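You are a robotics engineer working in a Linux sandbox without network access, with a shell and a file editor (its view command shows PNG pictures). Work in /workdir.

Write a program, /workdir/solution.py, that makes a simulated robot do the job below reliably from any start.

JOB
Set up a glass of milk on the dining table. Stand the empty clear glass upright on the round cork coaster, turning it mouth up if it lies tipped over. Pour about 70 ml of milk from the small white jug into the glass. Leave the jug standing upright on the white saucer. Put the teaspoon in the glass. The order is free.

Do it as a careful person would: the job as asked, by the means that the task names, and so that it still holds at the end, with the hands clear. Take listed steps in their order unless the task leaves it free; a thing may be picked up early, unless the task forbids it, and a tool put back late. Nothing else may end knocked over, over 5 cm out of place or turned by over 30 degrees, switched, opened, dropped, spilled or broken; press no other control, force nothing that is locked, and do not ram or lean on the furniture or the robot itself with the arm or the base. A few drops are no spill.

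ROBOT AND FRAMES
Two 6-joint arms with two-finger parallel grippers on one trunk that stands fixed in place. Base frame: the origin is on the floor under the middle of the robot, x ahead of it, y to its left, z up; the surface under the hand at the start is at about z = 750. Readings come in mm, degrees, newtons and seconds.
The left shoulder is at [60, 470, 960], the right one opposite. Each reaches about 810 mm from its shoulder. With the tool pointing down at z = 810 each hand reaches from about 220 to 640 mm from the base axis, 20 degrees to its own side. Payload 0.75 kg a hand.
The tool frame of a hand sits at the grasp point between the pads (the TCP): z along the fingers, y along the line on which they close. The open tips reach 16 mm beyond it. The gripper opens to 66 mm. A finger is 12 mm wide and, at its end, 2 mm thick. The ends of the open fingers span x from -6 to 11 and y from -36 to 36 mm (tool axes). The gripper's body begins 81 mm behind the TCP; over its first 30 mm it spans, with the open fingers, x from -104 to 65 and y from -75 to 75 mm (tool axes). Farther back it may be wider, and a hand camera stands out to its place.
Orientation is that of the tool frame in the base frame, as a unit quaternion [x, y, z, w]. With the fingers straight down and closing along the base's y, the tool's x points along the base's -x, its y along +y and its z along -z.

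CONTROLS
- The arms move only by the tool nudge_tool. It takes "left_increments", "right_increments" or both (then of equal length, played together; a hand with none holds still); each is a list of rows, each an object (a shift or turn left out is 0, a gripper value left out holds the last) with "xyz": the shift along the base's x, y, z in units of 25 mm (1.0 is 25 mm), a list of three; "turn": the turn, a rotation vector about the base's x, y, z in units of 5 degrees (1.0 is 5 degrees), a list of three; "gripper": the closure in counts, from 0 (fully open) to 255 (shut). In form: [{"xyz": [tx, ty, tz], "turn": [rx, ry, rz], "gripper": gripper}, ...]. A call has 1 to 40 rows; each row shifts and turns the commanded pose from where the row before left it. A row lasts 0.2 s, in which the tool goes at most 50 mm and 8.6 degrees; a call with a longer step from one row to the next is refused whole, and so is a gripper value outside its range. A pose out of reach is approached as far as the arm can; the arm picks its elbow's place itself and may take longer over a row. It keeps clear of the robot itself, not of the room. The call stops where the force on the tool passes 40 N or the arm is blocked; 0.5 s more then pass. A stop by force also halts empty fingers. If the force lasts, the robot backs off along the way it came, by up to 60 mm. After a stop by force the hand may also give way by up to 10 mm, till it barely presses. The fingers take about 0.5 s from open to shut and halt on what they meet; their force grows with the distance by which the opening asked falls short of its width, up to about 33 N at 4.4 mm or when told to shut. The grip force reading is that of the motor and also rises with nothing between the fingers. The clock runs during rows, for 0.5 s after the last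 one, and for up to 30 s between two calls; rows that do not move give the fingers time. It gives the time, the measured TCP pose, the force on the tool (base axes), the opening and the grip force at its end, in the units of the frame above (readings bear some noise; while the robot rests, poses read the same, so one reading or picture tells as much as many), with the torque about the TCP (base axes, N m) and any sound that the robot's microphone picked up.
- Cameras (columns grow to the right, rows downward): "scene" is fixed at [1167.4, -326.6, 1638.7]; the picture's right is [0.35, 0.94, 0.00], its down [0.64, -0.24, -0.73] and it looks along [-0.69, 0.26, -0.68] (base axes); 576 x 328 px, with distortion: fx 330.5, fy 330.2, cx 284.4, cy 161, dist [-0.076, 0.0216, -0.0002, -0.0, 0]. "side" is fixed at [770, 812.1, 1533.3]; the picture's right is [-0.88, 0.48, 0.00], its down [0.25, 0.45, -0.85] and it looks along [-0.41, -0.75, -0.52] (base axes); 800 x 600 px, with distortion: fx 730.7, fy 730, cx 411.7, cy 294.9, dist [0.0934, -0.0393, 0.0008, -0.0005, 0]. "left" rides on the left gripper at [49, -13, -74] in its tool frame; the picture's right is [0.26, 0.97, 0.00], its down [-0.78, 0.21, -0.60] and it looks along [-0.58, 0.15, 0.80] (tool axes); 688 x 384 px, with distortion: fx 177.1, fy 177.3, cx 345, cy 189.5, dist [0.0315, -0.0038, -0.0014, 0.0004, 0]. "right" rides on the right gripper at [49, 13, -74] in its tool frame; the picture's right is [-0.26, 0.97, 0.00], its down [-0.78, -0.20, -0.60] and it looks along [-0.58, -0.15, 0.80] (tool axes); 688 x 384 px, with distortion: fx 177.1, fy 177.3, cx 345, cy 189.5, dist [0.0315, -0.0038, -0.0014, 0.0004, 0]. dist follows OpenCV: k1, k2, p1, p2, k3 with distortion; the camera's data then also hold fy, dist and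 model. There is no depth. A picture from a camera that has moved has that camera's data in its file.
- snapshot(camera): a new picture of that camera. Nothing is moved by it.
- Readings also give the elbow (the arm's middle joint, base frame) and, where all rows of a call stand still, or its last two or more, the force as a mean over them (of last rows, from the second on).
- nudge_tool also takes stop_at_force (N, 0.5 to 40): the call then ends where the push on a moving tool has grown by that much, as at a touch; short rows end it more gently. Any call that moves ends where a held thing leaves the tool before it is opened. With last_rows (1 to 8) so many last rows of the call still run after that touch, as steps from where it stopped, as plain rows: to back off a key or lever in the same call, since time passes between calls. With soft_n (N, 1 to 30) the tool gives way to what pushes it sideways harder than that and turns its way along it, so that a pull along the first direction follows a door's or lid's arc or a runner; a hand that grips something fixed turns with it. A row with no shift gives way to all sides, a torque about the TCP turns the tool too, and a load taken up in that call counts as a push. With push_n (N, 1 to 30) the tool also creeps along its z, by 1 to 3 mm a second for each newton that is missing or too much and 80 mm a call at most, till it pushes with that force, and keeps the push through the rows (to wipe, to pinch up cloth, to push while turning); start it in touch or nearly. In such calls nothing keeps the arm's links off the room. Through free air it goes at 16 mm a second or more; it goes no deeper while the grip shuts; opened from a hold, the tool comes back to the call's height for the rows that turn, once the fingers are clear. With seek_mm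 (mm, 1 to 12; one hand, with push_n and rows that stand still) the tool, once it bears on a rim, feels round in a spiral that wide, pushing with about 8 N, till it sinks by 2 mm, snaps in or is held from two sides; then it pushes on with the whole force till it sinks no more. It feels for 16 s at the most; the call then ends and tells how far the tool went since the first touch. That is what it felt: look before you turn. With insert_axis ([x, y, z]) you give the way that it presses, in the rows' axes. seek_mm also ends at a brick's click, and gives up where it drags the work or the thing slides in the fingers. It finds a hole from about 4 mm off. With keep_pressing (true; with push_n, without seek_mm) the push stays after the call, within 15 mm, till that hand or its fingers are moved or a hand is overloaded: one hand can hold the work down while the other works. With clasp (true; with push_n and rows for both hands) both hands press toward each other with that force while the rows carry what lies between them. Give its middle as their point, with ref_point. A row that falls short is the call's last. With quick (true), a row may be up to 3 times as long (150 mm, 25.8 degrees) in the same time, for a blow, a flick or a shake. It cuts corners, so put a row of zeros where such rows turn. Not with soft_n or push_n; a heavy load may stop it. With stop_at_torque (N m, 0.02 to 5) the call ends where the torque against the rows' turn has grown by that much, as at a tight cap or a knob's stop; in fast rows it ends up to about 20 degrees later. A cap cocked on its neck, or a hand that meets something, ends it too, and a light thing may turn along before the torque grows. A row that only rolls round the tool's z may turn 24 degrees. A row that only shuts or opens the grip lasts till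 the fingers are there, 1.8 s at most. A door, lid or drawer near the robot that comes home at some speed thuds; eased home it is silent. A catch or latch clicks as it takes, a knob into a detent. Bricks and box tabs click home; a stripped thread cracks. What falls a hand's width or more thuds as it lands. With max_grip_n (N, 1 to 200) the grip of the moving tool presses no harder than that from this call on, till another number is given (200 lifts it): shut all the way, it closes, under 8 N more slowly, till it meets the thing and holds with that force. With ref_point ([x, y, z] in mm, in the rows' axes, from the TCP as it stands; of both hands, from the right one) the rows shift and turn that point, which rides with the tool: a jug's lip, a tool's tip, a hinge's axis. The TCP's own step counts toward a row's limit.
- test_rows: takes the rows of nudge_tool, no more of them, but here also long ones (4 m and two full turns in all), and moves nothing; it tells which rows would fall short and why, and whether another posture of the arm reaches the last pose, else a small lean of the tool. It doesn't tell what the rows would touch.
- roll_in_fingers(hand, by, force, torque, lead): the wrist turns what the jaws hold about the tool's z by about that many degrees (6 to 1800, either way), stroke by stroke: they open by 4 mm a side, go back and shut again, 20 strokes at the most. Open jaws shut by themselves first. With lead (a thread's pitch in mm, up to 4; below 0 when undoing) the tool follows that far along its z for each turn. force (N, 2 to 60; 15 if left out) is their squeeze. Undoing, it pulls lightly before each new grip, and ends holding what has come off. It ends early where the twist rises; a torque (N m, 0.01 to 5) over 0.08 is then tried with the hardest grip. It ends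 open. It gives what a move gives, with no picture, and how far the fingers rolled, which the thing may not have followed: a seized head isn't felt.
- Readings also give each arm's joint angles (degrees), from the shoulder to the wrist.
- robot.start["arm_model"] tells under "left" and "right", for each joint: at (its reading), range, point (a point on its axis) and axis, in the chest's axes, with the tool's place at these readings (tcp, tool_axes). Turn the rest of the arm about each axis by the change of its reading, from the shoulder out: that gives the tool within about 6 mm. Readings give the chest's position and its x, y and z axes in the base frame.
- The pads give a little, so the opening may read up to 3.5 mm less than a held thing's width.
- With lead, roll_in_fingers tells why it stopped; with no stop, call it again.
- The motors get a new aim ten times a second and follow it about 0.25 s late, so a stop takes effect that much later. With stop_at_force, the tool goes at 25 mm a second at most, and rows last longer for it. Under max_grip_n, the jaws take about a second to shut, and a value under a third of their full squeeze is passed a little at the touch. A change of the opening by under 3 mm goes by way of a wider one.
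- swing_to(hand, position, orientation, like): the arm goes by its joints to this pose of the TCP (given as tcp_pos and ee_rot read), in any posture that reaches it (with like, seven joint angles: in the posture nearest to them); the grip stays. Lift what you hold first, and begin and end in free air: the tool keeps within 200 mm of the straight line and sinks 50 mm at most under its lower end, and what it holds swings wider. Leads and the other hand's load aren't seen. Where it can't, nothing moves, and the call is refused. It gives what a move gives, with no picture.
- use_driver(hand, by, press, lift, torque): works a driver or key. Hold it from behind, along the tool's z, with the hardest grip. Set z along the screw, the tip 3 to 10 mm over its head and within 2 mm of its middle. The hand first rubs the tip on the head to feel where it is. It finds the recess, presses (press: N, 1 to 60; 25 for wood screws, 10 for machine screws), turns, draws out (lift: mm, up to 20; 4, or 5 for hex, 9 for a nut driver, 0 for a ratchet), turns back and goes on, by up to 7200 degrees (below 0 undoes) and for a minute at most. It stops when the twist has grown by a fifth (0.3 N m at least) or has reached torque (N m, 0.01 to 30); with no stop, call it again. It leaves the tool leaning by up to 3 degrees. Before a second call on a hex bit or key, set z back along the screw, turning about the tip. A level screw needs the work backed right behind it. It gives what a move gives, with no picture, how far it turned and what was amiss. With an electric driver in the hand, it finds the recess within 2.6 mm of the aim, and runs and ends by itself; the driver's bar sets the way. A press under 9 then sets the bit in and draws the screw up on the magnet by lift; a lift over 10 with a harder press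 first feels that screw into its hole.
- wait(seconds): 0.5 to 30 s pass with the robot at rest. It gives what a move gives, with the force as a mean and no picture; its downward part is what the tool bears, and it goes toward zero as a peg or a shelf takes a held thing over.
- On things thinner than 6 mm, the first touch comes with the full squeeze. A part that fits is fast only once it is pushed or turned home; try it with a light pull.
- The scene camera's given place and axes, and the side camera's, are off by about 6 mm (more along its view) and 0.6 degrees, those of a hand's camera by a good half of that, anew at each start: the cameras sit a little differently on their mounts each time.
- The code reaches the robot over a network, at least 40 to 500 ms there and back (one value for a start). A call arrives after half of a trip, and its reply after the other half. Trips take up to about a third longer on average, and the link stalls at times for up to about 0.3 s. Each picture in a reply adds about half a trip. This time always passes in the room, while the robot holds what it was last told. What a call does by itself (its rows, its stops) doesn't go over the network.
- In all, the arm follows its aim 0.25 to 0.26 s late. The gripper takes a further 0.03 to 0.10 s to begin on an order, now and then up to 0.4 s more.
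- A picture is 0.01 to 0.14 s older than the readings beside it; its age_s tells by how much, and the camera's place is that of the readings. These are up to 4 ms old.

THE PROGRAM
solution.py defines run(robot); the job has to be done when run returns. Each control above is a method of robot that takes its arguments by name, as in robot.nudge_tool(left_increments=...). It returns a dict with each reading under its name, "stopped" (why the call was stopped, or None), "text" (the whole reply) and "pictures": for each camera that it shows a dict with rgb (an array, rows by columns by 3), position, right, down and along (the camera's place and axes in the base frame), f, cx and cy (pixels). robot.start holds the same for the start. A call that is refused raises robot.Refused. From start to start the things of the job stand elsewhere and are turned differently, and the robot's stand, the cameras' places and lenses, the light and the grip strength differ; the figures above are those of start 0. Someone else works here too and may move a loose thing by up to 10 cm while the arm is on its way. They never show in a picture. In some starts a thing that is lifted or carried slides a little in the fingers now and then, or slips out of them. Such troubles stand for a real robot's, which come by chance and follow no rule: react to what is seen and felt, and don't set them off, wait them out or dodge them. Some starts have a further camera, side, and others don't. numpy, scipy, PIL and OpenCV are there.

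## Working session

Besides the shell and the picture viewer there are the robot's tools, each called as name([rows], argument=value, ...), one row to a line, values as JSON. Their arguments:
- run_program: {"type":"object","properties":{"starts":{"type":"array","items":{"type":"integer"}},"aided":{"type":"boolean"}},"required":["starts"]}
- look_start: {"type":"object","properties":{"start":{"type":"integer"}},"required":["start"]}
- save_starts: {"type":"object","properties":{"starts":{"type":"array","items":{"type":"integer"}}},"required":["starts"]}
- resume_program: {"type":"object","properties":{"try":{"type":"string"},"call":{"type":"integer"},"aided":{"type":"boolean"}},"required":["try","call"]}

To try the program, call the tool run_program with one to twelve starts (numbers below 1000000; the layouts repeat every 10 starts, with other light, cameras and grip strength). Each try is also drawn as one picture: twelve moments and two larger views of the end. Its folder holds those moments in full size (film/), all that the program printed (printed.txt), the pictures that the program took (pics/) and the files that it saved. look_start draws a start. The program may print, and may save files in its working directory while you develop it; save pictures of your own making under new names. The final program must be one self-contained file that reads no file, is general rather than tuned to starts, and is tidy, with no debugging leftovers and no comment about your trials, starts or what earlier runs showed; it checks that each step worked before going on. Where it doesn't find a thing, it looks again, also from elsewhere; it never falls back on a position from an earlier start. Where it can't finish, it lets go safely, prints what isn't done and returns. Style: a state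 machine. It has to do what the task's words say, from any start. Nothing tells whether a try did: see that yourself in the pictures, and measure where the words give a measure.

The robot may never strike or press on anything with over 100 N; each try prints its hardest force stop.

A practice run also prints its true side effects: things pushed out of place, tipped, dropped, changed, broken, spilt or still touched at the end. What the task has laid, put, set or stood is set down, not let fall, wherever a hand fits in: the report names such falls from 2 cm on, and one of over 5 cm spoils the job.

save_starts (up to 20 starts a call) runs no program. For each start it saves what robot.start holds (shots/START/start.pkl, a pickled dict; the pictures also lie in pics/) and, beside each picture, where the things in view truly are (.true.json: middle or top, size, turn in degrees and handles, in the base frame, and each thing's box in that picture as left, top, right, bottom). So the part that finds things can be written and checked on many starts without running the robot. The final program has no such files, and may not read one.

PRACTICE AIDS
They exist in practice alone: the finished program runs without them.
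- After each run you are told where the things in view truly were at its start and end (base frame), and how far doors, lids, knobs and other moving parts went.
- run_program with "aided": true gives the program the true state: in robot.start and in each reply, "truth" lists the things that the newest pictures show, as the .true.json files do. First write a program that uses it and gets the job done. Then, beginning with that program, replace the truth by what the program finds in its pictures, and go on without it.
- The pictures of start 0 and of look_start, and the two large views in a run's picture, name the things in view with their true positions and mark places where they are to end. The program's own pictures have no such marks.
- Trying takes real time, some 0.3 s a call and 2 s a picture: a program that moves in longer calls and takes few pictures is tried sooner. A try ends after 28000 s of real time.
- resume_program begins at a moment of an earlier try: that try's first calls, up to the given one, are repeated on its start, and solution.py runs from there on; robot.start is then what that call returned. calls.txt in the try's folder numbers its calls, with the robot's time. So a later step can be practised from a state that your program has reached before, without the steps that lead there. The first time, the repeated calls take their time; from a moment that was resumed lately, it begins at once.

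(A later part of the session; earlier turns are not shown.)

```bash
cd /workdir && ls && wc -l src/*.py && cat mk.sh && cat dev/ed.py && cat dev/tail.py
```

```text
dev
final.py
mk.sh
mont.py
pics
runs
shots
solution.py
src
src_v1
src_v2
src_v3
start0
viz
  142 src/a_base.py
  123 src/b_arm.py
   73 src/c_shapes.py
  167 src/d_view.py
  206 src/e_things.py
  208 src/f_belief.py
   88 src/g_search.py
  194 src/h_scene.py
  225 src/i_plan.py
   85 src/j_errands.py
  142 src/k_moves.py
  302 src/l_job.py
 1955 total
#!/bin/bash
cd /workdir; cat src/[a-z]_*.py > final.py; if [ "$1" = final ]; then cp final.py solution.py; else cat final.py dev/tail.py $1 > solution.py; fi; python -c "import ast;ast.parse(open('solution.py').read())"
def sub(f,a,b,n=1):
    f='/workdir/src/'+f if '/' not in f else f
    s=open(f).read(); assert s.count(a)>=1,(f,a); open(f,'w').write(s.replace(a,b) if n==0 else s.replace(a,b,n))
def between(f,a,b,new):
    f='/workdir/src/'+f if '/' not in f else f
    s=open(f).read(); i=s.index(a); j=s.index(b,i) if b else len(s); open(f,'w').write(s[:i]+new+s[j:])


# ---- development logging
import pickle, traceback, time
np.set_printoptions(suppress=True,linewidth=220,precision=1)
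class Log:
    def __init__(s,robot): s.robot=robot; s.start=robot.start; s.Refused=robot.Refused; s.log=[({k:v for k,v in robot.start.items()},None)]; s.out=open('notes.txt','w'); s.truth=list(robot.start.get('truth') or []); s.t=0; s.job=None
    def __getattr__(s,name):
        f=getattr(s.robot,name)
        def call(**kw):
            try: r=f(**kw)
            except s.Refused as e: s.note('REFUSED',e); raise
            k=dict(r); k['pictures']={c:{a:b for a,b in p.items() if a!='rgb'} for c,p in (r.get('pictures') or {}).items()}
            s.log.append((k,{'call':name,'kw':kw})); s.truth=list(r.get('truth') or [])+s.truth[:40]; s.t=r.get('time_s',s.t)
            if r.get('stopped'): s.note('STOP',r['stopped'],[r.get(h+'_wrist_force') for h in('left','right')])
            for h in('left','right'):
                if h+'_increments' in kw:
                    F=np.linalg.norm(r[h+'_wrist_force'])
                    if F>28: s.note('   force',h,round(F),r[h+'_joint angles'])
            if 'sound' in r['text'].lower(): s.note('SOUND',[l for l in r['text'].split('\n') if 'sound' in l.lower()])
            return r
        return call
    def note(s,*a): print('[%d %.0fs]'%(len(s.log)-1,s.t),*a,file=s.out,flush=True)
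def true_poses(T):
    T={t['name']:t for t in T[::-1]}; o={}
    for a,b in (('milk jug','jug'),('saucer','saucer'),('coaster','coaster'),('teaspoon','teaspoon'),('tumbler','glass')):
        if a in T: o[b]=T[a]
    return o
def overlay(view,things,k=2,gamma=.7):
    im=cv2.resize((255*(view.rgb/255.)**gamma).astype(np.uint8)[...,::-1],None,fx=k,fy=k,interpolation=cv2.INTER_CUBIC)
    for t in things:
        if t.place is None: continue
        rel=view.pose.inverse()@t.pose
        for X,N,line,_ in t.marks(view,rel):
            if len(X):
                c=rel(X)
                for u,v in view.pixels(c[view.shows(c)]): cv2.circle(im,(int(((u+.5)*k-.5)*16),int(((v+.5)*k-.5)*16)),9,(0,0,255) if line=='rough' else (0,255,0),-1,cv2.LINE_AA,4)
    return im
def wrapm(cls,name,after=None,before=None):
    f=getattr(cls,name); static=isinstance(cls.__dict__.get(name),staticmethod)
    def g(*a,**k):
        if before: before(*a)
        r=f(*a,**k)
        if after: after(r,*a)
        return r
    g.__name__=name; setattr(cls,name,staticmethod(g) if static else g)
def run(robot):
    R=Log(robot); last={}; looks=[]
    def err(t):
        T=true_poses(R.log[-1][0].get('truth') or []).get(t.name)
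        if not T: return ''
        c=np.array(T.get('centre',T.get('top')),float)
        mine={'jug':lambda:t.pose([18.1,0,50]),'glass':lambda:t.pose([0,0,46]),'teaspoon':lambda:t.pose([0,0,7])}.get(t.name,lambda:np.r_[t.pose.p[:2],c[2]])()
        if t.name in('coaster','saucer') and not last.get('n')==len(R.log): last.update(n=len(R.log),drift=mine-c)
        elif t.name not in('coaster','saucer'): mine=mine-last.get('drift',0)
        return '(%s%s)'%(','.join('%.0f'%v for v in mine-c),' t%d/%d'%(round(t.pose.tilt),T['tilt']) if t.holder and 'tilt' in T else '')
    wrapm(Belief,'accept',after=lambda r,b,g:last.update(g=g))
    def looked(r,sc,h):
        v,seen=r; g=last.pop('g',None); n=len(R.log)-1
        looks.append(dict(n=n,side=h.side,tool=(h.pose.p,h.pose.R),mount=(h.mount.p,h.mount.R),width=h.width,poses={t.name:(t.pose.p,t.pose.R) for t in sc.known()},state=last.get('state')))
        R.note('  look',h.side[0],'w%.1f'%h.width,*(['%.0f/%.1f'%(np.linalg.norm(g.twists[:3]),np.linalg.norm(g.twists[3:6]))]+['%s%s %s%s'%(t.name[:5],'*r%.0f'%t.reach() if t.holder else '','%d:%.2f'%(g.count[t],g.support[t]) if t in g.count else 'OUT',err(t)) for t in sc.known() if g.count.get(t,99)>9 and not t.base] if g else ['not aligned']))
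        cv2.imwrite('o%03d.jpg'%n,overlay(v,sc.known()),[cv2.IMWRITE_JPEG_QUALITY,85])
    wrapm(Scene,'look',after=looked)
    wrapm(Scene,'find',after=lambda r,sc,v,th:len(th)>3 and R.note('found',*['%s %s y%.0f t%.0f;'%(t.name,t.centre.round(),t.pose.yaw,t.pose.tilt) for t in sc.known()]))
    wrapm(Arm,'settle',after=lambda r,h,*a:r>2.6 and R.note('     settle left %.1f'%r))
    wrapm(Moves,'press_down',before=lambda h,height,*a:last.update(h0=(height(),len(R.log))),after=lambda r,h,height,*a:R.note('   pressed: height %.1f -> %.1f in %d'%(last['h0'][0],height(),len(R.log)-last['h0'][1])))
    ds=dark_share; globals()['dark_share']=lambda *a:(R.note('   dark %.3f'%ds(*a)),ds(*a))[1]
    wrapm(Job,'read_level',after=lambda r,j,o:R.note('   tilt %.1f milk %.1f'%(j.scene.jug.pose.tilt,j.scene.milk)))
    wrapm(Job,'choose_goal',after=lambda g,j,h,t:g and R.note('   goal',g.kind,g.base.name if g.base else g.poses[-1].p,g.yaw,'q',h.solve(g.poses[-1]@t.place.inverse()),'reach %.0f'%t.reach()))
    fm=fit_mount
    def fm2(m,v):
        r=fm(m,v); R.note('mount',m.twist_to(r[0]),'%.2f'%r[1]); return r
    globals()['fit_mount']=fm2
    def entering(name):
        def f(j):
            last['state']=name; p=j.pick
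            R.note('==',name,*(['%s %s ease %.0f cost %.0f tip'%(p.hand.side,p.thing.name,p.ease,p.grasp.cost),p.grasp.tool(FINGER_TIP),p.hand.solve(p.thing.pose@p.grasp.tool)] if name=='take' else []))
        return f
    for name in 'calibrate survey take deliver put_down set_down pour dip inspect recover give_up finish'.split(): wrapm(Job,name,before=entering(name))
    import builtins
    def pr(*a,**k):
        builtins.print(*a,**k)
        if 'file' not in k: R.note('PRINT',*a)
    globals()['print']=pr
    try: Job(R).run()
    except Exception: R.note(traceback.format_exc()); print(traceback.format_exc()[-500:])
    pickle.dump((R.log,looks),open('log.pkl','wb'))
```

```bash
cd /workdir && cat src/a_base.py src/b_arm.py src/c_shapes.py
```

```text
import contextlib
import itertools
from collections import namedtuple
from functools import lru_cache, partial

import cv2
import numpy as np
from scipy import ndimage
from scipy.optimize import least_squares
from scipy.spatial import ConvexHull
from scipy.spatial.transform import Rotation

UP = np.array([0.0, 0.0, 1.0])
TABLE = 750.0
TABLE_LOW, TABLE_HIGH = np.array([195.0, -590.0]), np.array([850.0, 590.0])


class Setback(Exception):
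    """A step did not turn out as planned."""


@contextlib.contextmanager
def supposing(item, **values):
    """Gives an object other attributes for the time of a what-if."""
    before = {name: getattr(item, name) for name in values}
    vars(item).update(values)
    try:
        yield
    finally:
        vars(item).update(before)


# ---------------------------------------------------------------- geometry

def unit(v):
    v = np.asarray(v, float)
    return v / np.maximum(np.linalg.norm(v, axis=-1, keepdims=True), 1e-9)


def wrap(degrees):
    return (degrees + 180.0) % 360.0 - 180.0


def heading(v):
    return np.degrees(np.arctan2(v[1], v[0]))


def towards(degrees):
    return np.array([np.cos(np.radians(degrees)), np.sin(np.radians(degrees)), 0.0])


def apart(a, b):
    """Level distance between two points."""
    return float(np.hypot(a[0] - b[0], a[1] - b[1]))


def turn(vector):
    """Rotation matrix of a rotation vector in degrees."""
    return cv2.Rodrigues(np.radians(np.asarray(vector, float)))[0]


def turn_vector(matrix):
    return Rotation.from_matrix(matrix).as_rotvec(degrees=True)


def rot_x(degrees):
    return turn([degrees, 0.0, 0.0])


def rot_y(degrees):
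    return turn([0.0, degrees, 0.0])


def rot_z(degrees):
    return turn([0.0, 0.0, degrees])


def pointing(yaw, lean=0.0, roll=0.0):
    """Tool orientation whose z leans from straight down towards the heading yaw."""
    return rot_z(yaw) @ rot_y(180.0 - lean) @ rot_z(roll)


class Pose:
    """A rigid placement: position p in mm and rotation matrix R."""

    def __init__(self, p=(0.0, 0.0, 0.0), R=None):
        self.p = np.array(p, float)
        self.R = np.eye(3) if R is None else R

    def __matmul__(self, other):
        return Pose(self.p + self.R @ other.p, self.R @ other.R)

    def __call__(self, points):
        return np.asarray(points, float) @ self.R.T + self.p

    def inverse(self):
        return Pose(-self.R.T @ self.p, self.R.T)

    def shifted(self, shift):
        return Pose(self.p + shift, self.R)

    def turned(self, vector, about=None):
        about = self.p if about is None else about
        R = turn(vector)
        return Pose(about + R @ (self.p - about), R @ self.R)

    def nudged(self, twist):
        """The pose after a shift and a turn about its own origin, six numbers in all."""
        return Pose(self.p + twist[:3], turn(twist[3:]) @ self.R)

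    def twist_to(self, other):
        return np.r_[other.p - self.p, turn_vector(other.R @ self.R.T)]

    def gap(self, other):
        """Distance in mm and angle in degrees to another pose."""
        twist = self.twist_to(other)
        return np.linalg.norm(twist[:3]), np.linalg.norm(twist[3:])

    def line_to(self, other, step=20.0, angle=5.0):
        """Evenly spaced poses up to and including the other one."""
        length, sweep = self.gap(other)
        count = int(np.ceil(max(length / step, sweep / angle, 1.0)))
        twist = self.twist_to(other)
        return [self.nudged(twist * k / count) for k in range(1, count + 1)]

    @property
    def yaw(self):
        return heading(self.R[:, 0])

    @property
    def tilt(self):
        return np.degrees(np.arccos(np.clip(self.R[2, 2], -1.0, 1.0)))


def ring(radius, z, count=36):
    angle = np.linspace(0.0, 2 * np.pi, count, endpoint=False)
    return np.c_[radius * np.cos(angle), radius * np.sin(angle), np.full(count, float(z))]


def loft(sections):
    """The convex pieces between successive sections of a shape."""
    return [np.vstack(pair) for pair in zip(sections, sections[1:])]


# ---------------------------------------------------------------- arms

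UPPER_ARM = np.array([60.0, 0.0, 300.0])
FOREARM, HAND_LENGTH = 300.0, 200.0
JOINT_LOW = np.array([-168.0, -98.0, 36.0, -166.0, 14.0, -166.0])     # friction swamps the force of a straighter arm
JOINT_HIGH = np.array([168.0, 66.0, 168.0, 166.0, 121.0, 166.0])
FULL_OPENING = 66.0


class Arm:
    """One arm in terms of its readings: kinematics, and moves that allow for the play of its joints."""

    def __init__(self, robot, side):
        self.robot, self.side = robot, side
        self.sign = 1.0 if side == 'right' else -1.0
        self.shoulder = np.array([60.0, -470.0 * self.sign, 960.0])
        self.take(robot.start)
        self.aim, self.command, self.wanted = self.reading, self.q, self.q
        self.way, self.bias = np.zeros(6), np.zeros(6)

    def take(self, reply):
        """Keeps this arm's readings from a reply."""
        name = self.side + '_'
        self.reading = Pose(reply[name + 'tcp_pos'], Rotation.from_quat(reply[name + 'ee_rot']).as_matrix())
        self.width = reply[name + 'gripper_width']
        self.squeeze = reply[name + 'grasp_force']
        s = self.sign
        angles = np.delete(reply[name + 'joint angles'], 2) * [s, 1, 1, s, 1, s]
        fine = self.joints(self.reading)
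        self.q = fine if np.abs(fine - angles).max() < 2.0 else angles

    def chain(self, q):
        """Elbow, wrist, the six joint axes and the tool pose at these joint angles."""
        waist = rot_z(q[0])
        elbow = self.shoulder + waist @ rot_y(q[1]) @ UPPER_ARM
        forearm = waist @ rot_y(q[1] + q[2])
        wrist = elbow + FOREARM * forearm[:, 2]
        rolled = forearm @ rot_z(q[3])
        R = rolled @ rot_y(q[4]) @ rot_z(q[5])
        axes = np.array([UP, waist[:, 1], waist[:, 1], forearm[:, 2], rolled[:, 1], R[:, 2]])
        return elbow, wrist, axes, Pose(wrist + HAND_LENGTH * R[:, 2], R)

    def forward(self, q):
        return self.chain(q)[3]

    def joints(self, pose):
        """Joint angles for a tool pose, whether or not they are within reach."""
        w = pose.p - HAND_LENGTH * pose.R[:, 2] - self.shoulder
        upper, span = np.linalg.norm(UPPER_ARM), np.linalg.norm(w)
        kink = np.degrees(np.arctan2(UPPER_ARM[0], UPPER_ARM[2]))
        slope = np.degrees(np.arctan2(np.hypot(w[0], w[1]), w[2]))
        bend = (span ** 2 + np.array([1, -1]) * (upper ** 2 - FOREARM ** 2)) / (2 * span * np.array([upper, FOREARM]))
        rise, drop = np.degrees(np.arccos(np.clip(bend, -1.0, 1.0)))
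        M = (rot_z(heading(w)) @ rot_y(slope + drop)).T @ pose.R
        wrist = np.arctan2(M[1, 2], M[0, 2]), np.arccos(np.clip(M[2, 2], -1.0, 1.0)), np.arctan2(M[2, 1], -M[2, 0])
        return np.r_[heading(w), slope - rise - kink, rise + drop + kink, np.degrees(wrist)]

    @staticmethod
    def slack(q):
        """The room left to the nearest limit of a joint, below zero beyond one. Degrees to a hard stop count double."""
        return min(((q - JOINT_LOW) * [2, 2, 1, 2, 1, 2]).min(), 2 * (JOINT_HIGH - q).min())

    def play(self, q):
        """How far each joint's command has to swing before the joint reverses."""
        elbow, wrist, _, tool = self.chain(q)
        lever = apart(0.2 * elbow + 0.45 * wrist + 0.35 * tool.p, self.shoulder)
        return np.array([0.28, 0.55 + 0.0034 * lever, 0.72, 0.28, 0.4, 0.28])

    def run(self, path, grip=None, **options):
        """Sends the joints through a list of wanted readings, leading each one by its friction."""
        rows, before = [], self.q
        for q in path:
            step = q - self.wanted
            self.way = np.where(np.abs(step) > 0.03, np.sign(step), self.way)
            self.wanted = q
            self.command = q + self.bias + self.way * self.play(q) / 2
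            for pose in self.aim.line_to(self.forward(self.command), 45.0, 8.0):
                twist = self.aim.twist_to(pose)
                rows.append({'xyz': (twist[:3] / 25).tolist(), 'turn': (twist[3:] / 5).tolist()})
                self.aim = pose
        self.send(rows, grip, **options)
        self.learn(before)

    def learn(self, before):
        """Splits the lead of the command over the reading into friction and sag."""
        lead, half = self.command - self.q, self.play(self.q) / 2
        driven = np.abs(self.wanted - before) > 0.05
        bias = np.where(driven, lead - self.way * half, np.clip(self.bias, lead - half, lead + half))
        self.bias = np.clip(bias, -5.0, 5.0)

    def send(self, rows, grip=None, **options):
        if grip is not None:
            closure = int(round(np.clip(255 * (1 - grip / FULL_OPENING), 0, 255)))
            rows = [dict(row, gripper=closure) for row in rows]
        for first in range(0, len(rows), 40):
            try:
                reply = self.robot.nudge_tool(**{self.side + '_increments': rows[first:first + 40]}, **options)
            except self.robot.Refused as refusal:
                raise Setback(f'the {self.side} arm refused a move: {refusal}')
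            self.take(reply)
            if reply['stopped']:
                self.aim, self.command, self.wanted = self.reading, self.q, self.q
                self.way = np.zeros(6)
                raise Setback(f'the {self.side} arm was stopped: {reply["stopped"]}')

    def settle(self, within=1.0, tries=5):
        """Corrects the command until the reading is the wanted one; returns what is left, in mm."""
        goal = self.wanted
        for attempt in range(tries + 1):
            length, angle = self.reading.gap(self.forward(goal))
            miss = max(length, 1.2 * angle)
            if miss < within or attempt == tries:
                return miss
            if miss > 45.0:
                raise Setback(f'the {self.side} arm is held back')
            worth = np.abs(goal - self.q) > within * np.array([0.05, 0.06, 0.07, 0.2, 0.15, 0.3])
            self.wanted = np.where(worth, self.q, goal)
            self.run([goal])

    def grip(self, opening, **options):
        self.send([{'xyz': [0, 0, 0]}] * 3, opening, **options)


# ---------------------------------------------------------------- shapes, each in its own frame with z up

JUG_HEIGHTS = np.array([0, 5.9, 13.9, 21.8, 29.7, 37.7, 47.6, 57.5, 67.4, 75.3, 83.2, 91.2, 99.1])
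JUG_RADII = np.array([27.3, 30.1, 32.9, 35.5, 37.4, 37.8, 36.5, 34.2, 31.7, 30.2, 29.9, 30.7, 31.4])
JUG_LIP = np.array([-39.5, 0.0, 99.1])
GLASS_HEIGHT, GLASS_RIM, GLASS_FOOT, GLASS_FLOOR, GLASS_WALL = 92.0, 38.6, 34.1, 12.0, 1.8
COASTER_RADIUS, COASTER_TOP = 49.2, 6.0
SAUCER_RADIUS, SAUCER_RIM, SAUCER_WELL = 75.3, 18.3, 6.0
SPOON_HANDLE = np.array([[-70, 3.0, 2.8], [-66, 4.6, 3.2], [-50, 4.3, 3.6], [-20, 3.2, 8.6], [10, 2.0, 13.8],
                         [29, 3.2, 13.0]])     # place along the spoon, half the width, height
SPOON_TIP = np.array([69.2, 0.0, 9.7])
SPOON_LEAN = 54.0                              # its slope when it leans in the glass


def jug_parts():
    """The jug, with its handle along x and its spout opposite."""
    angle = np.r_[np.arange(-180, -60, 12), np.arange(-60, 60, 6), np.arange(60, 180, 12)]
    body = []
    for z, radius in zip(JUG_HEIGHTS, JUG_RADII):
        r = radius + 8.1 * max(0.0, (z - 75.2) / 23.9) ** 0.84 * np.exp(-(angle / 19.0) ** 2)
        body.append(np.c_[-r * np.cos(np.radians(angle)), r * np.sin(np.radians(angle)), np.full(len(r), z)])
    sweep = np.radians([122, 95, 70, 45, 20, -5, -30, -55, -80, -108])
    reach = np.array([27.8, 26.8, 28.0, 29.1, 28.9, 27.3, 25.0, 25.8, 30.0, 36.5])
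    spine = np.c_[44 + reach * np.cos(sweep), 0 * sweep, 60 + reach * np.sin(sweep)]
    across = np.cross(unit(np.gradient(spine, axis=0)), [0, 1, 0])
    oval = ring(1.0, 0.0, 12)
    oval = np.sign(oval) * np.abs(oval) ** 0.7
    handle = [p + 4.0 * oval[:, :1] * n + 6.7 * oval[:, 1:2] * [0, 1, 0] for p, n in zip(spine, across)]
    return loft(body) + loft(handle)


def spoon_parts():
    """The teaspoon as it lies, with its bowl towards x."""
    edge = ring(1.0, 0.0, 20) * [22.9, 14.5, 0]
    bowl = np.vstack([edge + [46.3, 0, 9.7], 0.6 * edge + [46.3, 0, 2.6]])
    return [bowl] + loft([np.array([[x, y, h] for y in (-w, w) for h in (z - 2, z)]) for x, w, z in SPOON_HANDLE])


def tin_parts():
    """The tea tin, a square box with round corners."""
    corner = ring(15.0, 0.0, 16) @ rot_z(11.25).T
    return loft([corner + np.sign(corner) * (half - 15.0) + z * UP for half, z in ((38.5, 0), (37.5, 116))])


def hand_balls():
    """Balls (x, y, z, radius) that cover a hand from its rail to its wrist, in the tool's frame."""
    rail = [[x, y, -88, 17] for x in (-21, 9) for y in (-63, -38, -13, 13, 38, 63)]
    housing = [[x, y, -115, 24] for x in (-90, -62) for y in (-12, 12)]
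    cameras = [[52, y, -80, 17] for y in (-12, 12)] + [[38, 0, -100, 20]]
    return np.array(rail + housing + cameras + [[-8, 0, -120, 40], [0, 0, -160, 34], [0, 0, -200, 42]], float)


HAND_BALLS = hand_balls()
FINGER_BALLS = np.array([[3, 2, 12, 5], [3, 3, 3, 7], [3, 5, -9, 10], [8, 8, -26, 11], [-4, 8, -26, 11],
                         [16, 14, -52, 17], [-10, 14, -52, 17]], float)
FINGER_PARTS = [
    np.array([[x, y, z] for z, xs, ys in ((17.5, (-2, 11), (-1, 2.5)), (-55, (-25, 25.5), (4, 29)))
              for x in xs for y in ys]),
    np.array([[x, y, z] for x, z in ((14, -30), (26, -46), (32, -52), (33.5, -59), (29, -68), (20, -95),
                                     (-28, -95), (-25, -55)) for y in (3, 27)])]
FINGER_TIP = np.array([3.0, 0.0, 16.0])
FINGER_PLANES = [ConvexHull(part).equations for part in FINGER_PARTS]
FINGER_EDGES = np.vstack([np.linspace([10.0, 1.4, 13.7], [19.3, 18.3, -30.0], 14),
                          np.linspace([-1.7, 0.3, 11.6], [-22.0, 5.4, -50.0], 14),
                          np.linspace([7.0, 0.0, 15.7], [1.9, 0.0, 15.1], 5)])


def both_fingers(points, width):
    """Points of one finger, placed for this opening and mirrored onto the other."""
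    points = points + [0.0, width / 2, 0.0]
    return np.vstack([points, points * [1, -1, 1]])
```

```bash
cd /workdir && cat src/d_view.py src/e_things.py
```

```text
# ---------------------------------------------------------------- pictures

def camera_pose(picture):
    u, _, v = np.linalg.svd(np.array([picture['right'], picture['down'], picture['along']], float).T)
    return Pose(picture['position'], u @ v)


def blurred(image, sigma):
    return cv2.GaussianBlur(image, (0, 0), sigma)


class View:
    """One picture: its lens, its colour channels, and what hides parts of the room in it."""

    def __init__(self, picture, hand):
        self.hand, self.tool, self.width = hand, hand.pose, hand.width
        self.rgb, self.unblocked = np.asarray(picture['rgb']), None
        self.focal = np.array([picture['f'], picture.get('fy', picture['f'])])
        self.centre = np.array([picture['cx'], picture['cy']])
        self.dist = np.asarray(picture.get('dist', np.zeros(5)), float)
        rgb = self.rgb.astype(np.float32)
        light = np.log(rgb.mean(axis=2) + 12)
        self.channels = {'white': rgb.min(axis=2), 'red': rgb[..., 0], 'warm': rgb[..., 0] - 0.6 * rgb[..., 2],
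                         'plain': 100 * (rgb[..., 2] + 6) / (np.maximum(rgb[..., 0], rgb[..., 2]) + 6),
                         'rough': 600 * blurred(np.abs(light - blurred(light, 1.6)), 0.9)}

    @property
    def pose(self):
        return self.tool @ self.hand.mount

    def pixels(self, local):
        """Where points given in the camera's frame fall in the picture."""
        depth = np.maximum(local[..., 2], 1e-3)
        x, y = np.clip(local[..., 0] / depth, -2.6, 2.6), np.clip(local[..., 1] / depth, -2.0, 2.0)
        k1, k2, p1, p2, k3 = self.dist
        r2 = np.minimum(x * x + y * y, 6.0)
        gain = 1 + r2 * (k1 + r2 * (k2 + r2 * k3))
        bent = [x * gain + 2 * p1 * x * y + p2 * (r2 + 2 * x * x), y * gain + p1 * (r2 + 2 * y * y) + 2 * p2 * x * y]
        return np.stack(bent, axis=-1) * self.focal + self.centre

    def project(self, points):
        return self.pixels(self.pose.inverse()(points))

    def rays(self, pixels):
        """The directions of pixels in the camera's frame."""
        matrix = np.array([[self.focal[0], 0, self.centre[0]], [0, self.focal[1], self.centre[1]], [0, 0, 1]])
        flat = cv2.undistortPoints(np.asarray(pixels, float).reshape(-1, 1, 2), matrix, self.dist)[:, 0]
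        return np.c_[flat, np.ones(len(flat))]

    def shows(self, local):
        """Which points of the camera's frame are in the picture and not behind the camera's own fingers."""
        pixels = self.pixels(local)
        limit = np.array(self.rgb.shape[1::-1]) - 4
        seen = (local[:, 2] > 15) & (pixels > 3).all(axis=1) & (pixels < limit).all(axis=1)
        seen[seen] = ~behind_fingers(self.hand.mount, local[seen], self.width)
        return seen

    def mask(self, things):
        """Sets the channel 'free' to those pixels that show neither the fingers nor any of these things."""
        if self.unblocked is None:
            rows, columns = np.mgrid[2:self.rgb.shape[0]:4, 2:self.rgb.shape[1]:4]
            rays = self.rays(np.stack([columns, rows], axis=-1))
            clear = ~behind_fingers(self.hand.mount, 300 * rays, self.width).reshape(rows.shape)
            self.unblocked = cv2.resize(clear.astype(np.uint8), self.rgb.shape[1::-1], interpolation=cv2.INTER_NEAREST)
        free = self.unblocked.copy()
        for thing in things:
            for part in map(self.pose.inverse() @ thing.pose, thing.parts):
                if part[:, 2].min() > 10:
                    cv2.fillConvexPoly(free, cv2.convexHull(self.pixels(part).astype(np.int32)), 0)
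        self.channels['free'] = cv2.erode(free, np.ones((7, 7)), borderValue=0).astype(np.float32)

    def sample(self, channel, pixels):
        grid = pixels.astype(np.float32)
        values = cv2.remap(self.channels[channel], grid[..., 0], grid[..., 1], cv2.INTER_CUBIC,
                           borderMode=cv2.BORDER_REPLICATE)
        return np.maximum(values, 0.0)

    def silhouette(self, parts, relative, spacing=2.5):
        """Points on the outline of a shape made of convex parts, with their outward normals in the picture."""
        points, normals, places, borders = [np.zeros((0, 3))], [np.zeros((0, 2))], [np.zeros((0, 2))], []
        for number, part in enumerate(parts):
            local = relative(part)
            if local[:, 2].min() < 10:
                continue
            pixels = self.pixels(local)
            corner = cv2.convexHull(pixels.astype(np.float32), returnPoints=False)[:, 0]
            if len(corner) < 3:
                continue
            after = np.roll(corner, -1)
            side = pixels[after] - pixels[corner]
            length = np.linalg.norm(side, axis=1) + 1e-9
            normal = np.c_[side[:, 1], -side[:, 0]] / length[:, None]
            run = np.r_[0, np.cumsum(length)]
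            along = np.arange(spacing * (number * 0.618 % 1), min(run[-1], 3000), spacing)
            k = np.searchsorted(run, along, 'right') - 1
            share = (along - run[k]) / length[k]
            a, b = corner[k], after[k]
            in_depth = share * local[a, 2] / (share * local[a, 2] + (1 - share) * local[b, 2])
            points.append(part[a] + in_depth[:, None] * (part[b] - part[a]))
            normals.append(normal[k])
            places.append(pixels[a] + share[:, None] * side[k])
            borders.append((normal, (normal * pixels[corner]).sum(axis=1)))
        points, normals, places = map(np.vstack, (points, normals, places))
        outer = np.ones(len(points), bool)
        for normal, offset in borders:
            outer[outer] = ((places + 0.6 * normals)[outer] @ normal.T - offset).max(axis=1) > 0
        return points[outer], normals[outer]

    def edges(self, channel, pixels, normals, reach):
        """Offset along each normal to the best edge that is bright inside, and its contrast.

        The channel 'rough' shows thin lines, and in it a ridge is sought in place of an edge."""
        steps = np.arange(-reach - 4, reach + 4.01, 0.5)
        profile = self.sample(channel, pixels[:, None] + steps[:, None] * normals[:, None])
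        if channel == 'rough':
            answer = -3.0 * ndimage.gaussian_filter1d(profile, 2.8, order=2, mode='nearest')
        else:
            answer = -ndimage.gaussian_filter1d(profile, 1.3, order=1, mode='nearest')
        level = ndimage.uniform_filter1d(profile, 9, mode='nearest') + 15
        merit = answer / level ** 0.5 * np.exp(-0.5 * (steps / (1.2 * reach)) ** 2)
        k, row = np.argmax(merit[:, 8:-8], axis=1) + 8, np.arange(len(pixels))
        for _ in range(2):
            climb = 1 * (answer[row, k + 1] > answer[row, k]) - 1 * (answer[row, k - 1] > answer[row, k])
            k = np.clip(k + climb, 1, len(steps) - 2)
        a, b, c = answer[row, k - 1], answer[row, k], answer[row, k + 1]
        peak = np.clip(0.5 * (a - c) / np.minimum(a - 2 * b + c, -1e-6), -1, 1)
        return steps[k] + 0.5 * peak, b / level[row, k]


def behind_planes(origin, points, planes):
    """Which of the lines from origin to the points cross a convex body."""
    start = planes[:, :3] @ origin + planes[:, 3]
    rate = (points - origin) @ planes[:, :3].T
    cut = -start / np.where(np.abs(rate) < 1e-9, 1e-9, rate)
    return np.where(rate < 0, cut, 0).max(axis=1) < np.where(rate >= 0, cut, 1).min(axis=1)


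def behind_fingers(mount, local, width):
    points, hidden = mount(local), np.zeros(len(local), bool)
    for mirror, planes in itertools.product(([1, 1, 1], [1, -1, 1]), FINGER_PLANES):
        gap = [0.0, width / 2, 0.0]
        hidden |= behind_planes(mount.p * mirror - gap, points * mirror - gap, planes)
    return hidden


def fit_mount(mount, views):
    """The camera's true place on the hand, from the dark fingers' outline before a bright background."""
    fields = []
    for view in views:
        grey = cv2.resize(view.rgb.astype(np.float32).mean(axis=2), None, fx=3, fy=3, interpolation=cv2.INTER_CUBIC)
        dark = (grey < 0.56 * np.percentile(grey, 75)).astype(np.uint8)
        distance = cv2.distanceTransform(1 - dark, cv2.DIST_L2, 5) - cv2.distanceTransform(dark, cv2.DIST_L2, 5)
        fields.append(blurred(distance.astype(float), 1.5) / 3)

    def misfit(twist):
        back, misses = mount.nudged(twist).inverse(), []
        for view, field in zip(views, fields):
            pixels = 3 * view.pixels(back(both_fingers(FINGER_EDGES, view.width))) + 1
            misses.append(ndimage.map_coordinates(field, pixels.T[::-1], order=1, mode='nearest'))
        return np.concatenate(misses + [twist[:3] / 8, 1.5 * twist[3:]])

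    twist = np.zeros(6)
    for scale in (10.0, 2.0, 0.5):
        twist = least_squares(misfit, twist, loss='soft_l1', f_scale=scale).x
    return mount.nudged(twist), np.mean(np.abs(misfit(twist)) < 1.0)


# ---------------------------------------------------------------- things

Grasp = namedtuple('Grasp', 'tool held depth cost')
Mark = namedtuple('Mark', 'points normals channel needs_wood')
FACETS = unit([v for v in itertools.product((-2, -1, 0, 1, 2), repeat=3) if np.gcd.reduce(v) == 1])


def cross_matrix(v):
    return np.array([[0, -v[2], v[1]], [v[2], 0, -v[0]], [-v[1], v[0], 0]])


def carried(offset):
    """How a twist about one point reads at another point, offset from it."""
    matrix = np.eye(6)
    matrix[:3, 3:] = -np.radians(cross_matrix(offset))
    return matrix


def wall_pinch(bearing, radius, z, lean, roll):
    """The tool's pose in a vessel's frame with one finger inside the wall and one outside."""
    R = pointing(bearing + 180, lean, roll)
    return Pose(radius * towards(bearing) + z * UP - R @ FINGER_TIP, R)


def wall_grasp(bearing, radius, rim, depth, lean, hang, roll):
    """A pinch that reaches in at one lean; the vessel then hangs from it at another."""
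    tool, held = (wall_pinch(bearing, radius, rim - depth, angle, roll) for angle in (lean, hang))
    return Grasp(tool, held.inverse(), depth, 0.0)


class Thing:
    """An object of known shape. It rests in the room, or rides in the frame of the hand that holds it."""

    size = 6
    name, parts = '', []
    channel, contrast = 'white', 0.06       # where its outline shows, and the least contrast of that
    tone, depth, levels = 'plain', 0.9, ()  # where its body shows, how strongly, and at which heights
    yaws = (0,)                             # the headings that look different
    convincing = 0.5                        # the share of its outline that shows it to be there
    opening, thinnest = 29.0, 1.5           # the fingers' gap to reach round it, and their least gap while it is held
    secure = 17.0                           # how far the fingertips have to reach for a safe hold
    give = 8.0                              # how far the hand trails once the table bears it

    def __init__(self):
        self.place, self.holder, self.base = None, None, None
        self.lost, self.misses, self.stops, self.witnesses = True, 0, 0, set()
        self.corners = np.vstack(self.parts)
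        self.planes = np.c_[FACETS, -(self.corners @ FACETS.T).max(axis=0)]
        self.middle = (self.corners.min(axis=0) + self.corners.max(axis=0)) / 2
        surface = np.vstack([np.vstack(np.linspace(*np.split(part, 2), 8)) for part in self.parts])
        self.skin = surface[np.unique(np.round(surface / 12), axis=0, return_index=True)[1]]

    @property
    def pose(self):
        carrier = self.holder or self.base
        return carrier.pose @ self.place if carrier else self.place

    @property
    def centre(self):
        return self.pose(self.middle)

    def rests(self):
        """The ways in which it may lie on the table at the origin."""
        return [Pose(TABLE * UP, rot_z(yaw)) for yaw in self.yaws]

    def freedom(self, pose, length, angle):
        """A spread over those shifts and turns that are open to it and change its looks."""
        if self.holder:
            return np.array([length, length / 3, length, angle, angle, angle / 2], float)
        return np.array([length, length, 0, 0, 0, angle * (len(self.yaws) > 1 or pose.tilt > 45)], float)

    def links(self):
        """How errors in the estimate of each item move this thing."""
        if not self.holder:
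            return [(self, np.eye(6))]
        tool = self.holder.pose
        (hand, matrix), = self.holder.links()
        return [(self, np.kron(np.eye(2), tool.R)), (hand, carried(self.pose.p - tool.p) @ matrix)]

    def spread(self, sizes):
        """The covariance of errors of these sizes; a held thing turns about the fingertips."""
        lever = carried(self.place.p - FINGER_TIP) if self.holder else np.eye(6)
        return lever @ np.diag(np.square(sizes)) @ lever.T

    def correct(self, twist):
        self.place = self.place.nudged(twist)

    def cues(self, rest):
        """What to search for: a channel, how strongly it answers, a height and the parts that show there."""
        return [(self.tone, self.depth, level, self.parts) for level in self.levels]

    def marks(self, view, relative):
        """The sets of its points to look for in a view."""
        return [Mark(*view.silhouette(self.parts, relative), self.channel, True)]

    def grasps(self):
        """The ways to take hold of it where it rests."""
        return []

    def reach(self):
        """How far the fingertips of its holder reach past its nearest part between them."""
        points = self.place(np.vstack([self.corners, self.skin]))
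        between = (np.abs(points[:, 0] - FINGER_TIP[0]) < 16) & (np.abs(points[:, 1]) < 14)
        return FINGER_TIP[2] - points[between, 2].min(initial=FINGER_TIP[2])

    def hides(self, eye, points):
        inside = self.pose.inverse()
        return behind_planes(inside(eye), inside(points), self.planes)

    def distance(self, points):
        """How far points are from the thing's hull, at the least."""
        return (self.pose.inverse()(points) @ self.planes[:, :3].T + self.planes[:, 3]).max(axis=-1)


class Saucer(Thing):
    name, parts = 'saucer', loft([ring(SAUCER_RADIUS - 1.5, SAUCER_RIM - 2, 48), ring(SAUCER_RADIUS, SAUCER_RIM, 48)])
    tone, depth, levels, top = 'white', 2.0, (17,), SAUCER_WELL


class Coaster(Thing):
    name, parts = 'coaster', loft([ring(COASTER_RADIUS, 0, 48), ring(COASTER_RADIUS, COASTER_TOP, 48)])
    channel, tone, depth, levels, top = 'red', 'warm', 1.2, (6,), COASTER_TOP

    def marks(self, view, relative):
        """Its side may be lit or dark, so its lower edge counts only where the side hardly shows."""
        points, normals = view.silhouette(self.parts, relative)
        side = view.pixels(relative(points)) - view.pixels(relative(points + COASTER_TOP * UP))
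        sure = (points[:, 2] > COASTER_TOP / 2) | ((side * normals).sum(axis=1) < 1.8)
        return [Mark(points[sure], normals[sure], self.channel, True)]


class Jug(Thing):
    name, parts = 'jug', jug_parts()
    tone, depth, levels, yaws = 'white', 1.6, (17, 38, 80), range(0, 360, 15)

    def grasps(self):
        return [wall_grasp(side * bearing, 28.5, JUG_LIP[2], 27, 5, -3, roll)._replace(cost=bearing / 40)
                for bearing in (42, 80, 120) for side in (1, -1) for roll in (90, -90)]


class Tin(Thing):
    name, parts = 'tea tin', tin_parts()
    channel, contrast, levels, yaws = 'plain', 0.04, (17, 80, 110), range(0, 90, 15)
    convincing = 0.25


class Spoon(Thing):
    name, parts = 'teaspoon', spoon_parts()
    levels, yaws = (6,), range(0, 360, 8)
    convincing, opening, thinnest, secure, give = 0.4, 20.0, 0.6, 0.0, 4.0

    def grasps(self):
        """Pinches across the handle with the lower fingertip on the table."""
        found = []
        for x, along, across, yaw in itertools.product((-48, -36, -10, 6), (-36, -18, 0, 18, 36),
                                                       (-26, -13, 0, 13, 26), (0, 180)):
            R = turn([across, along, 0]) @ pointing(yaw)
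            height = np.interp(x, SPOON_HANDLE[:, 0], SPOON_HANDLE[:, 2])
            tool = Pose([x, 0, height] - R @ FINGER_TIP, R)
            depth = tool(both_fingers(FINGER_PARTS[0], self.opening))[:, 2].min() / -R[2, 2] + 1.5
            tool = tool.shifted(depth * R[:, 2])
            if depth > 3.0:
                found.append(Grasp(tool, tool.inverse(), depth, abs(along) / 6 + abs(across) / 2))
        return found


class Glass(Thing):
    """The glass shows by thin lines at its rim, its floor and its sides. Lying, it also mirrors a pale veil."""

    name, parts = 'glass', loft([ring(GLASS_FOOT, 0, 48), ring(GLASS_RIM, GLASS_HEIGHT, 48)])
    contrast, depth, levels = 0.045, 0.4, (38,)
    convincing = 0.33
    rim, floor = ring(GLASS_RIM, GLASS_HEIGHT - 0.7, 48), ring(GLASS_FOOT - 0.9, GLASS_FLOOR, 48)
    filled = False

    def rests(self):
        lying = rot_y(90 - np.degrees(np.arctan((GLASS_RIM - GLASS_FOOT) / GLASS_HEIGHT)))
        flat = Pose([-GLASS_HEIGHT / 2, 0, TABLE + GLASS_FOOT], lying)
        return super().rests() + [Pose(R=rot_z(yaw)) @ flat for yaw in range(0, 360, 10)]

    def grasps(self):
        radius = GLASS_RIM - 2.0
        if self.pose.tilt > 45:
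            return [wall_grasp(heading(self.pose.R[2]), radius, GLASS_HEIGHT, 30, 17, 3, roll) for roll in (90, -90)]
        return [wall_grasp(bearing, radius, GLASS_HEIGHT, 27, 4, 3, roll)
                for bearing in range(0, 360, 30) for roll in (90, -90)]

    def hides(self, eye, points):
        """Only its foot does, and what it holds."""
        inside = self.pose.inverse()
        return behind_planes(inside(eye), inside(points), np.vstack([self.planes, [0, 0, 1, -32]]))

    def cues(self, rest):
        if rest.tilt > 45:
            return super().cues(rest)
        return [('rough', 1.2, GLASS_HEIGHT - 1, loft(list(self.rim) + [self.rim[0]]))]

    def marks(self, view, relative):
        lying = (view.pose @ relative).tilt > 45
        points, normals = view.silhouette(self.parts if lying else [np.vstack([self.rim, self.floor])], relative)
        sides = (points[:, 2] < GLASS_HEIGHT - 4) & (lying | (points[:, 2] > GLASS_FLOOR + 4))
        marks = [Mark(points[sides], normals[sides], 'white' if lying else 'rough', lying),
                 Mark(*view.silhouette([self.rim], relative), 'rough', False)]
        return marks if self.filled else marks + [Mark(*view.silhouette([self.floor], relative), 'rough', True)]
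```

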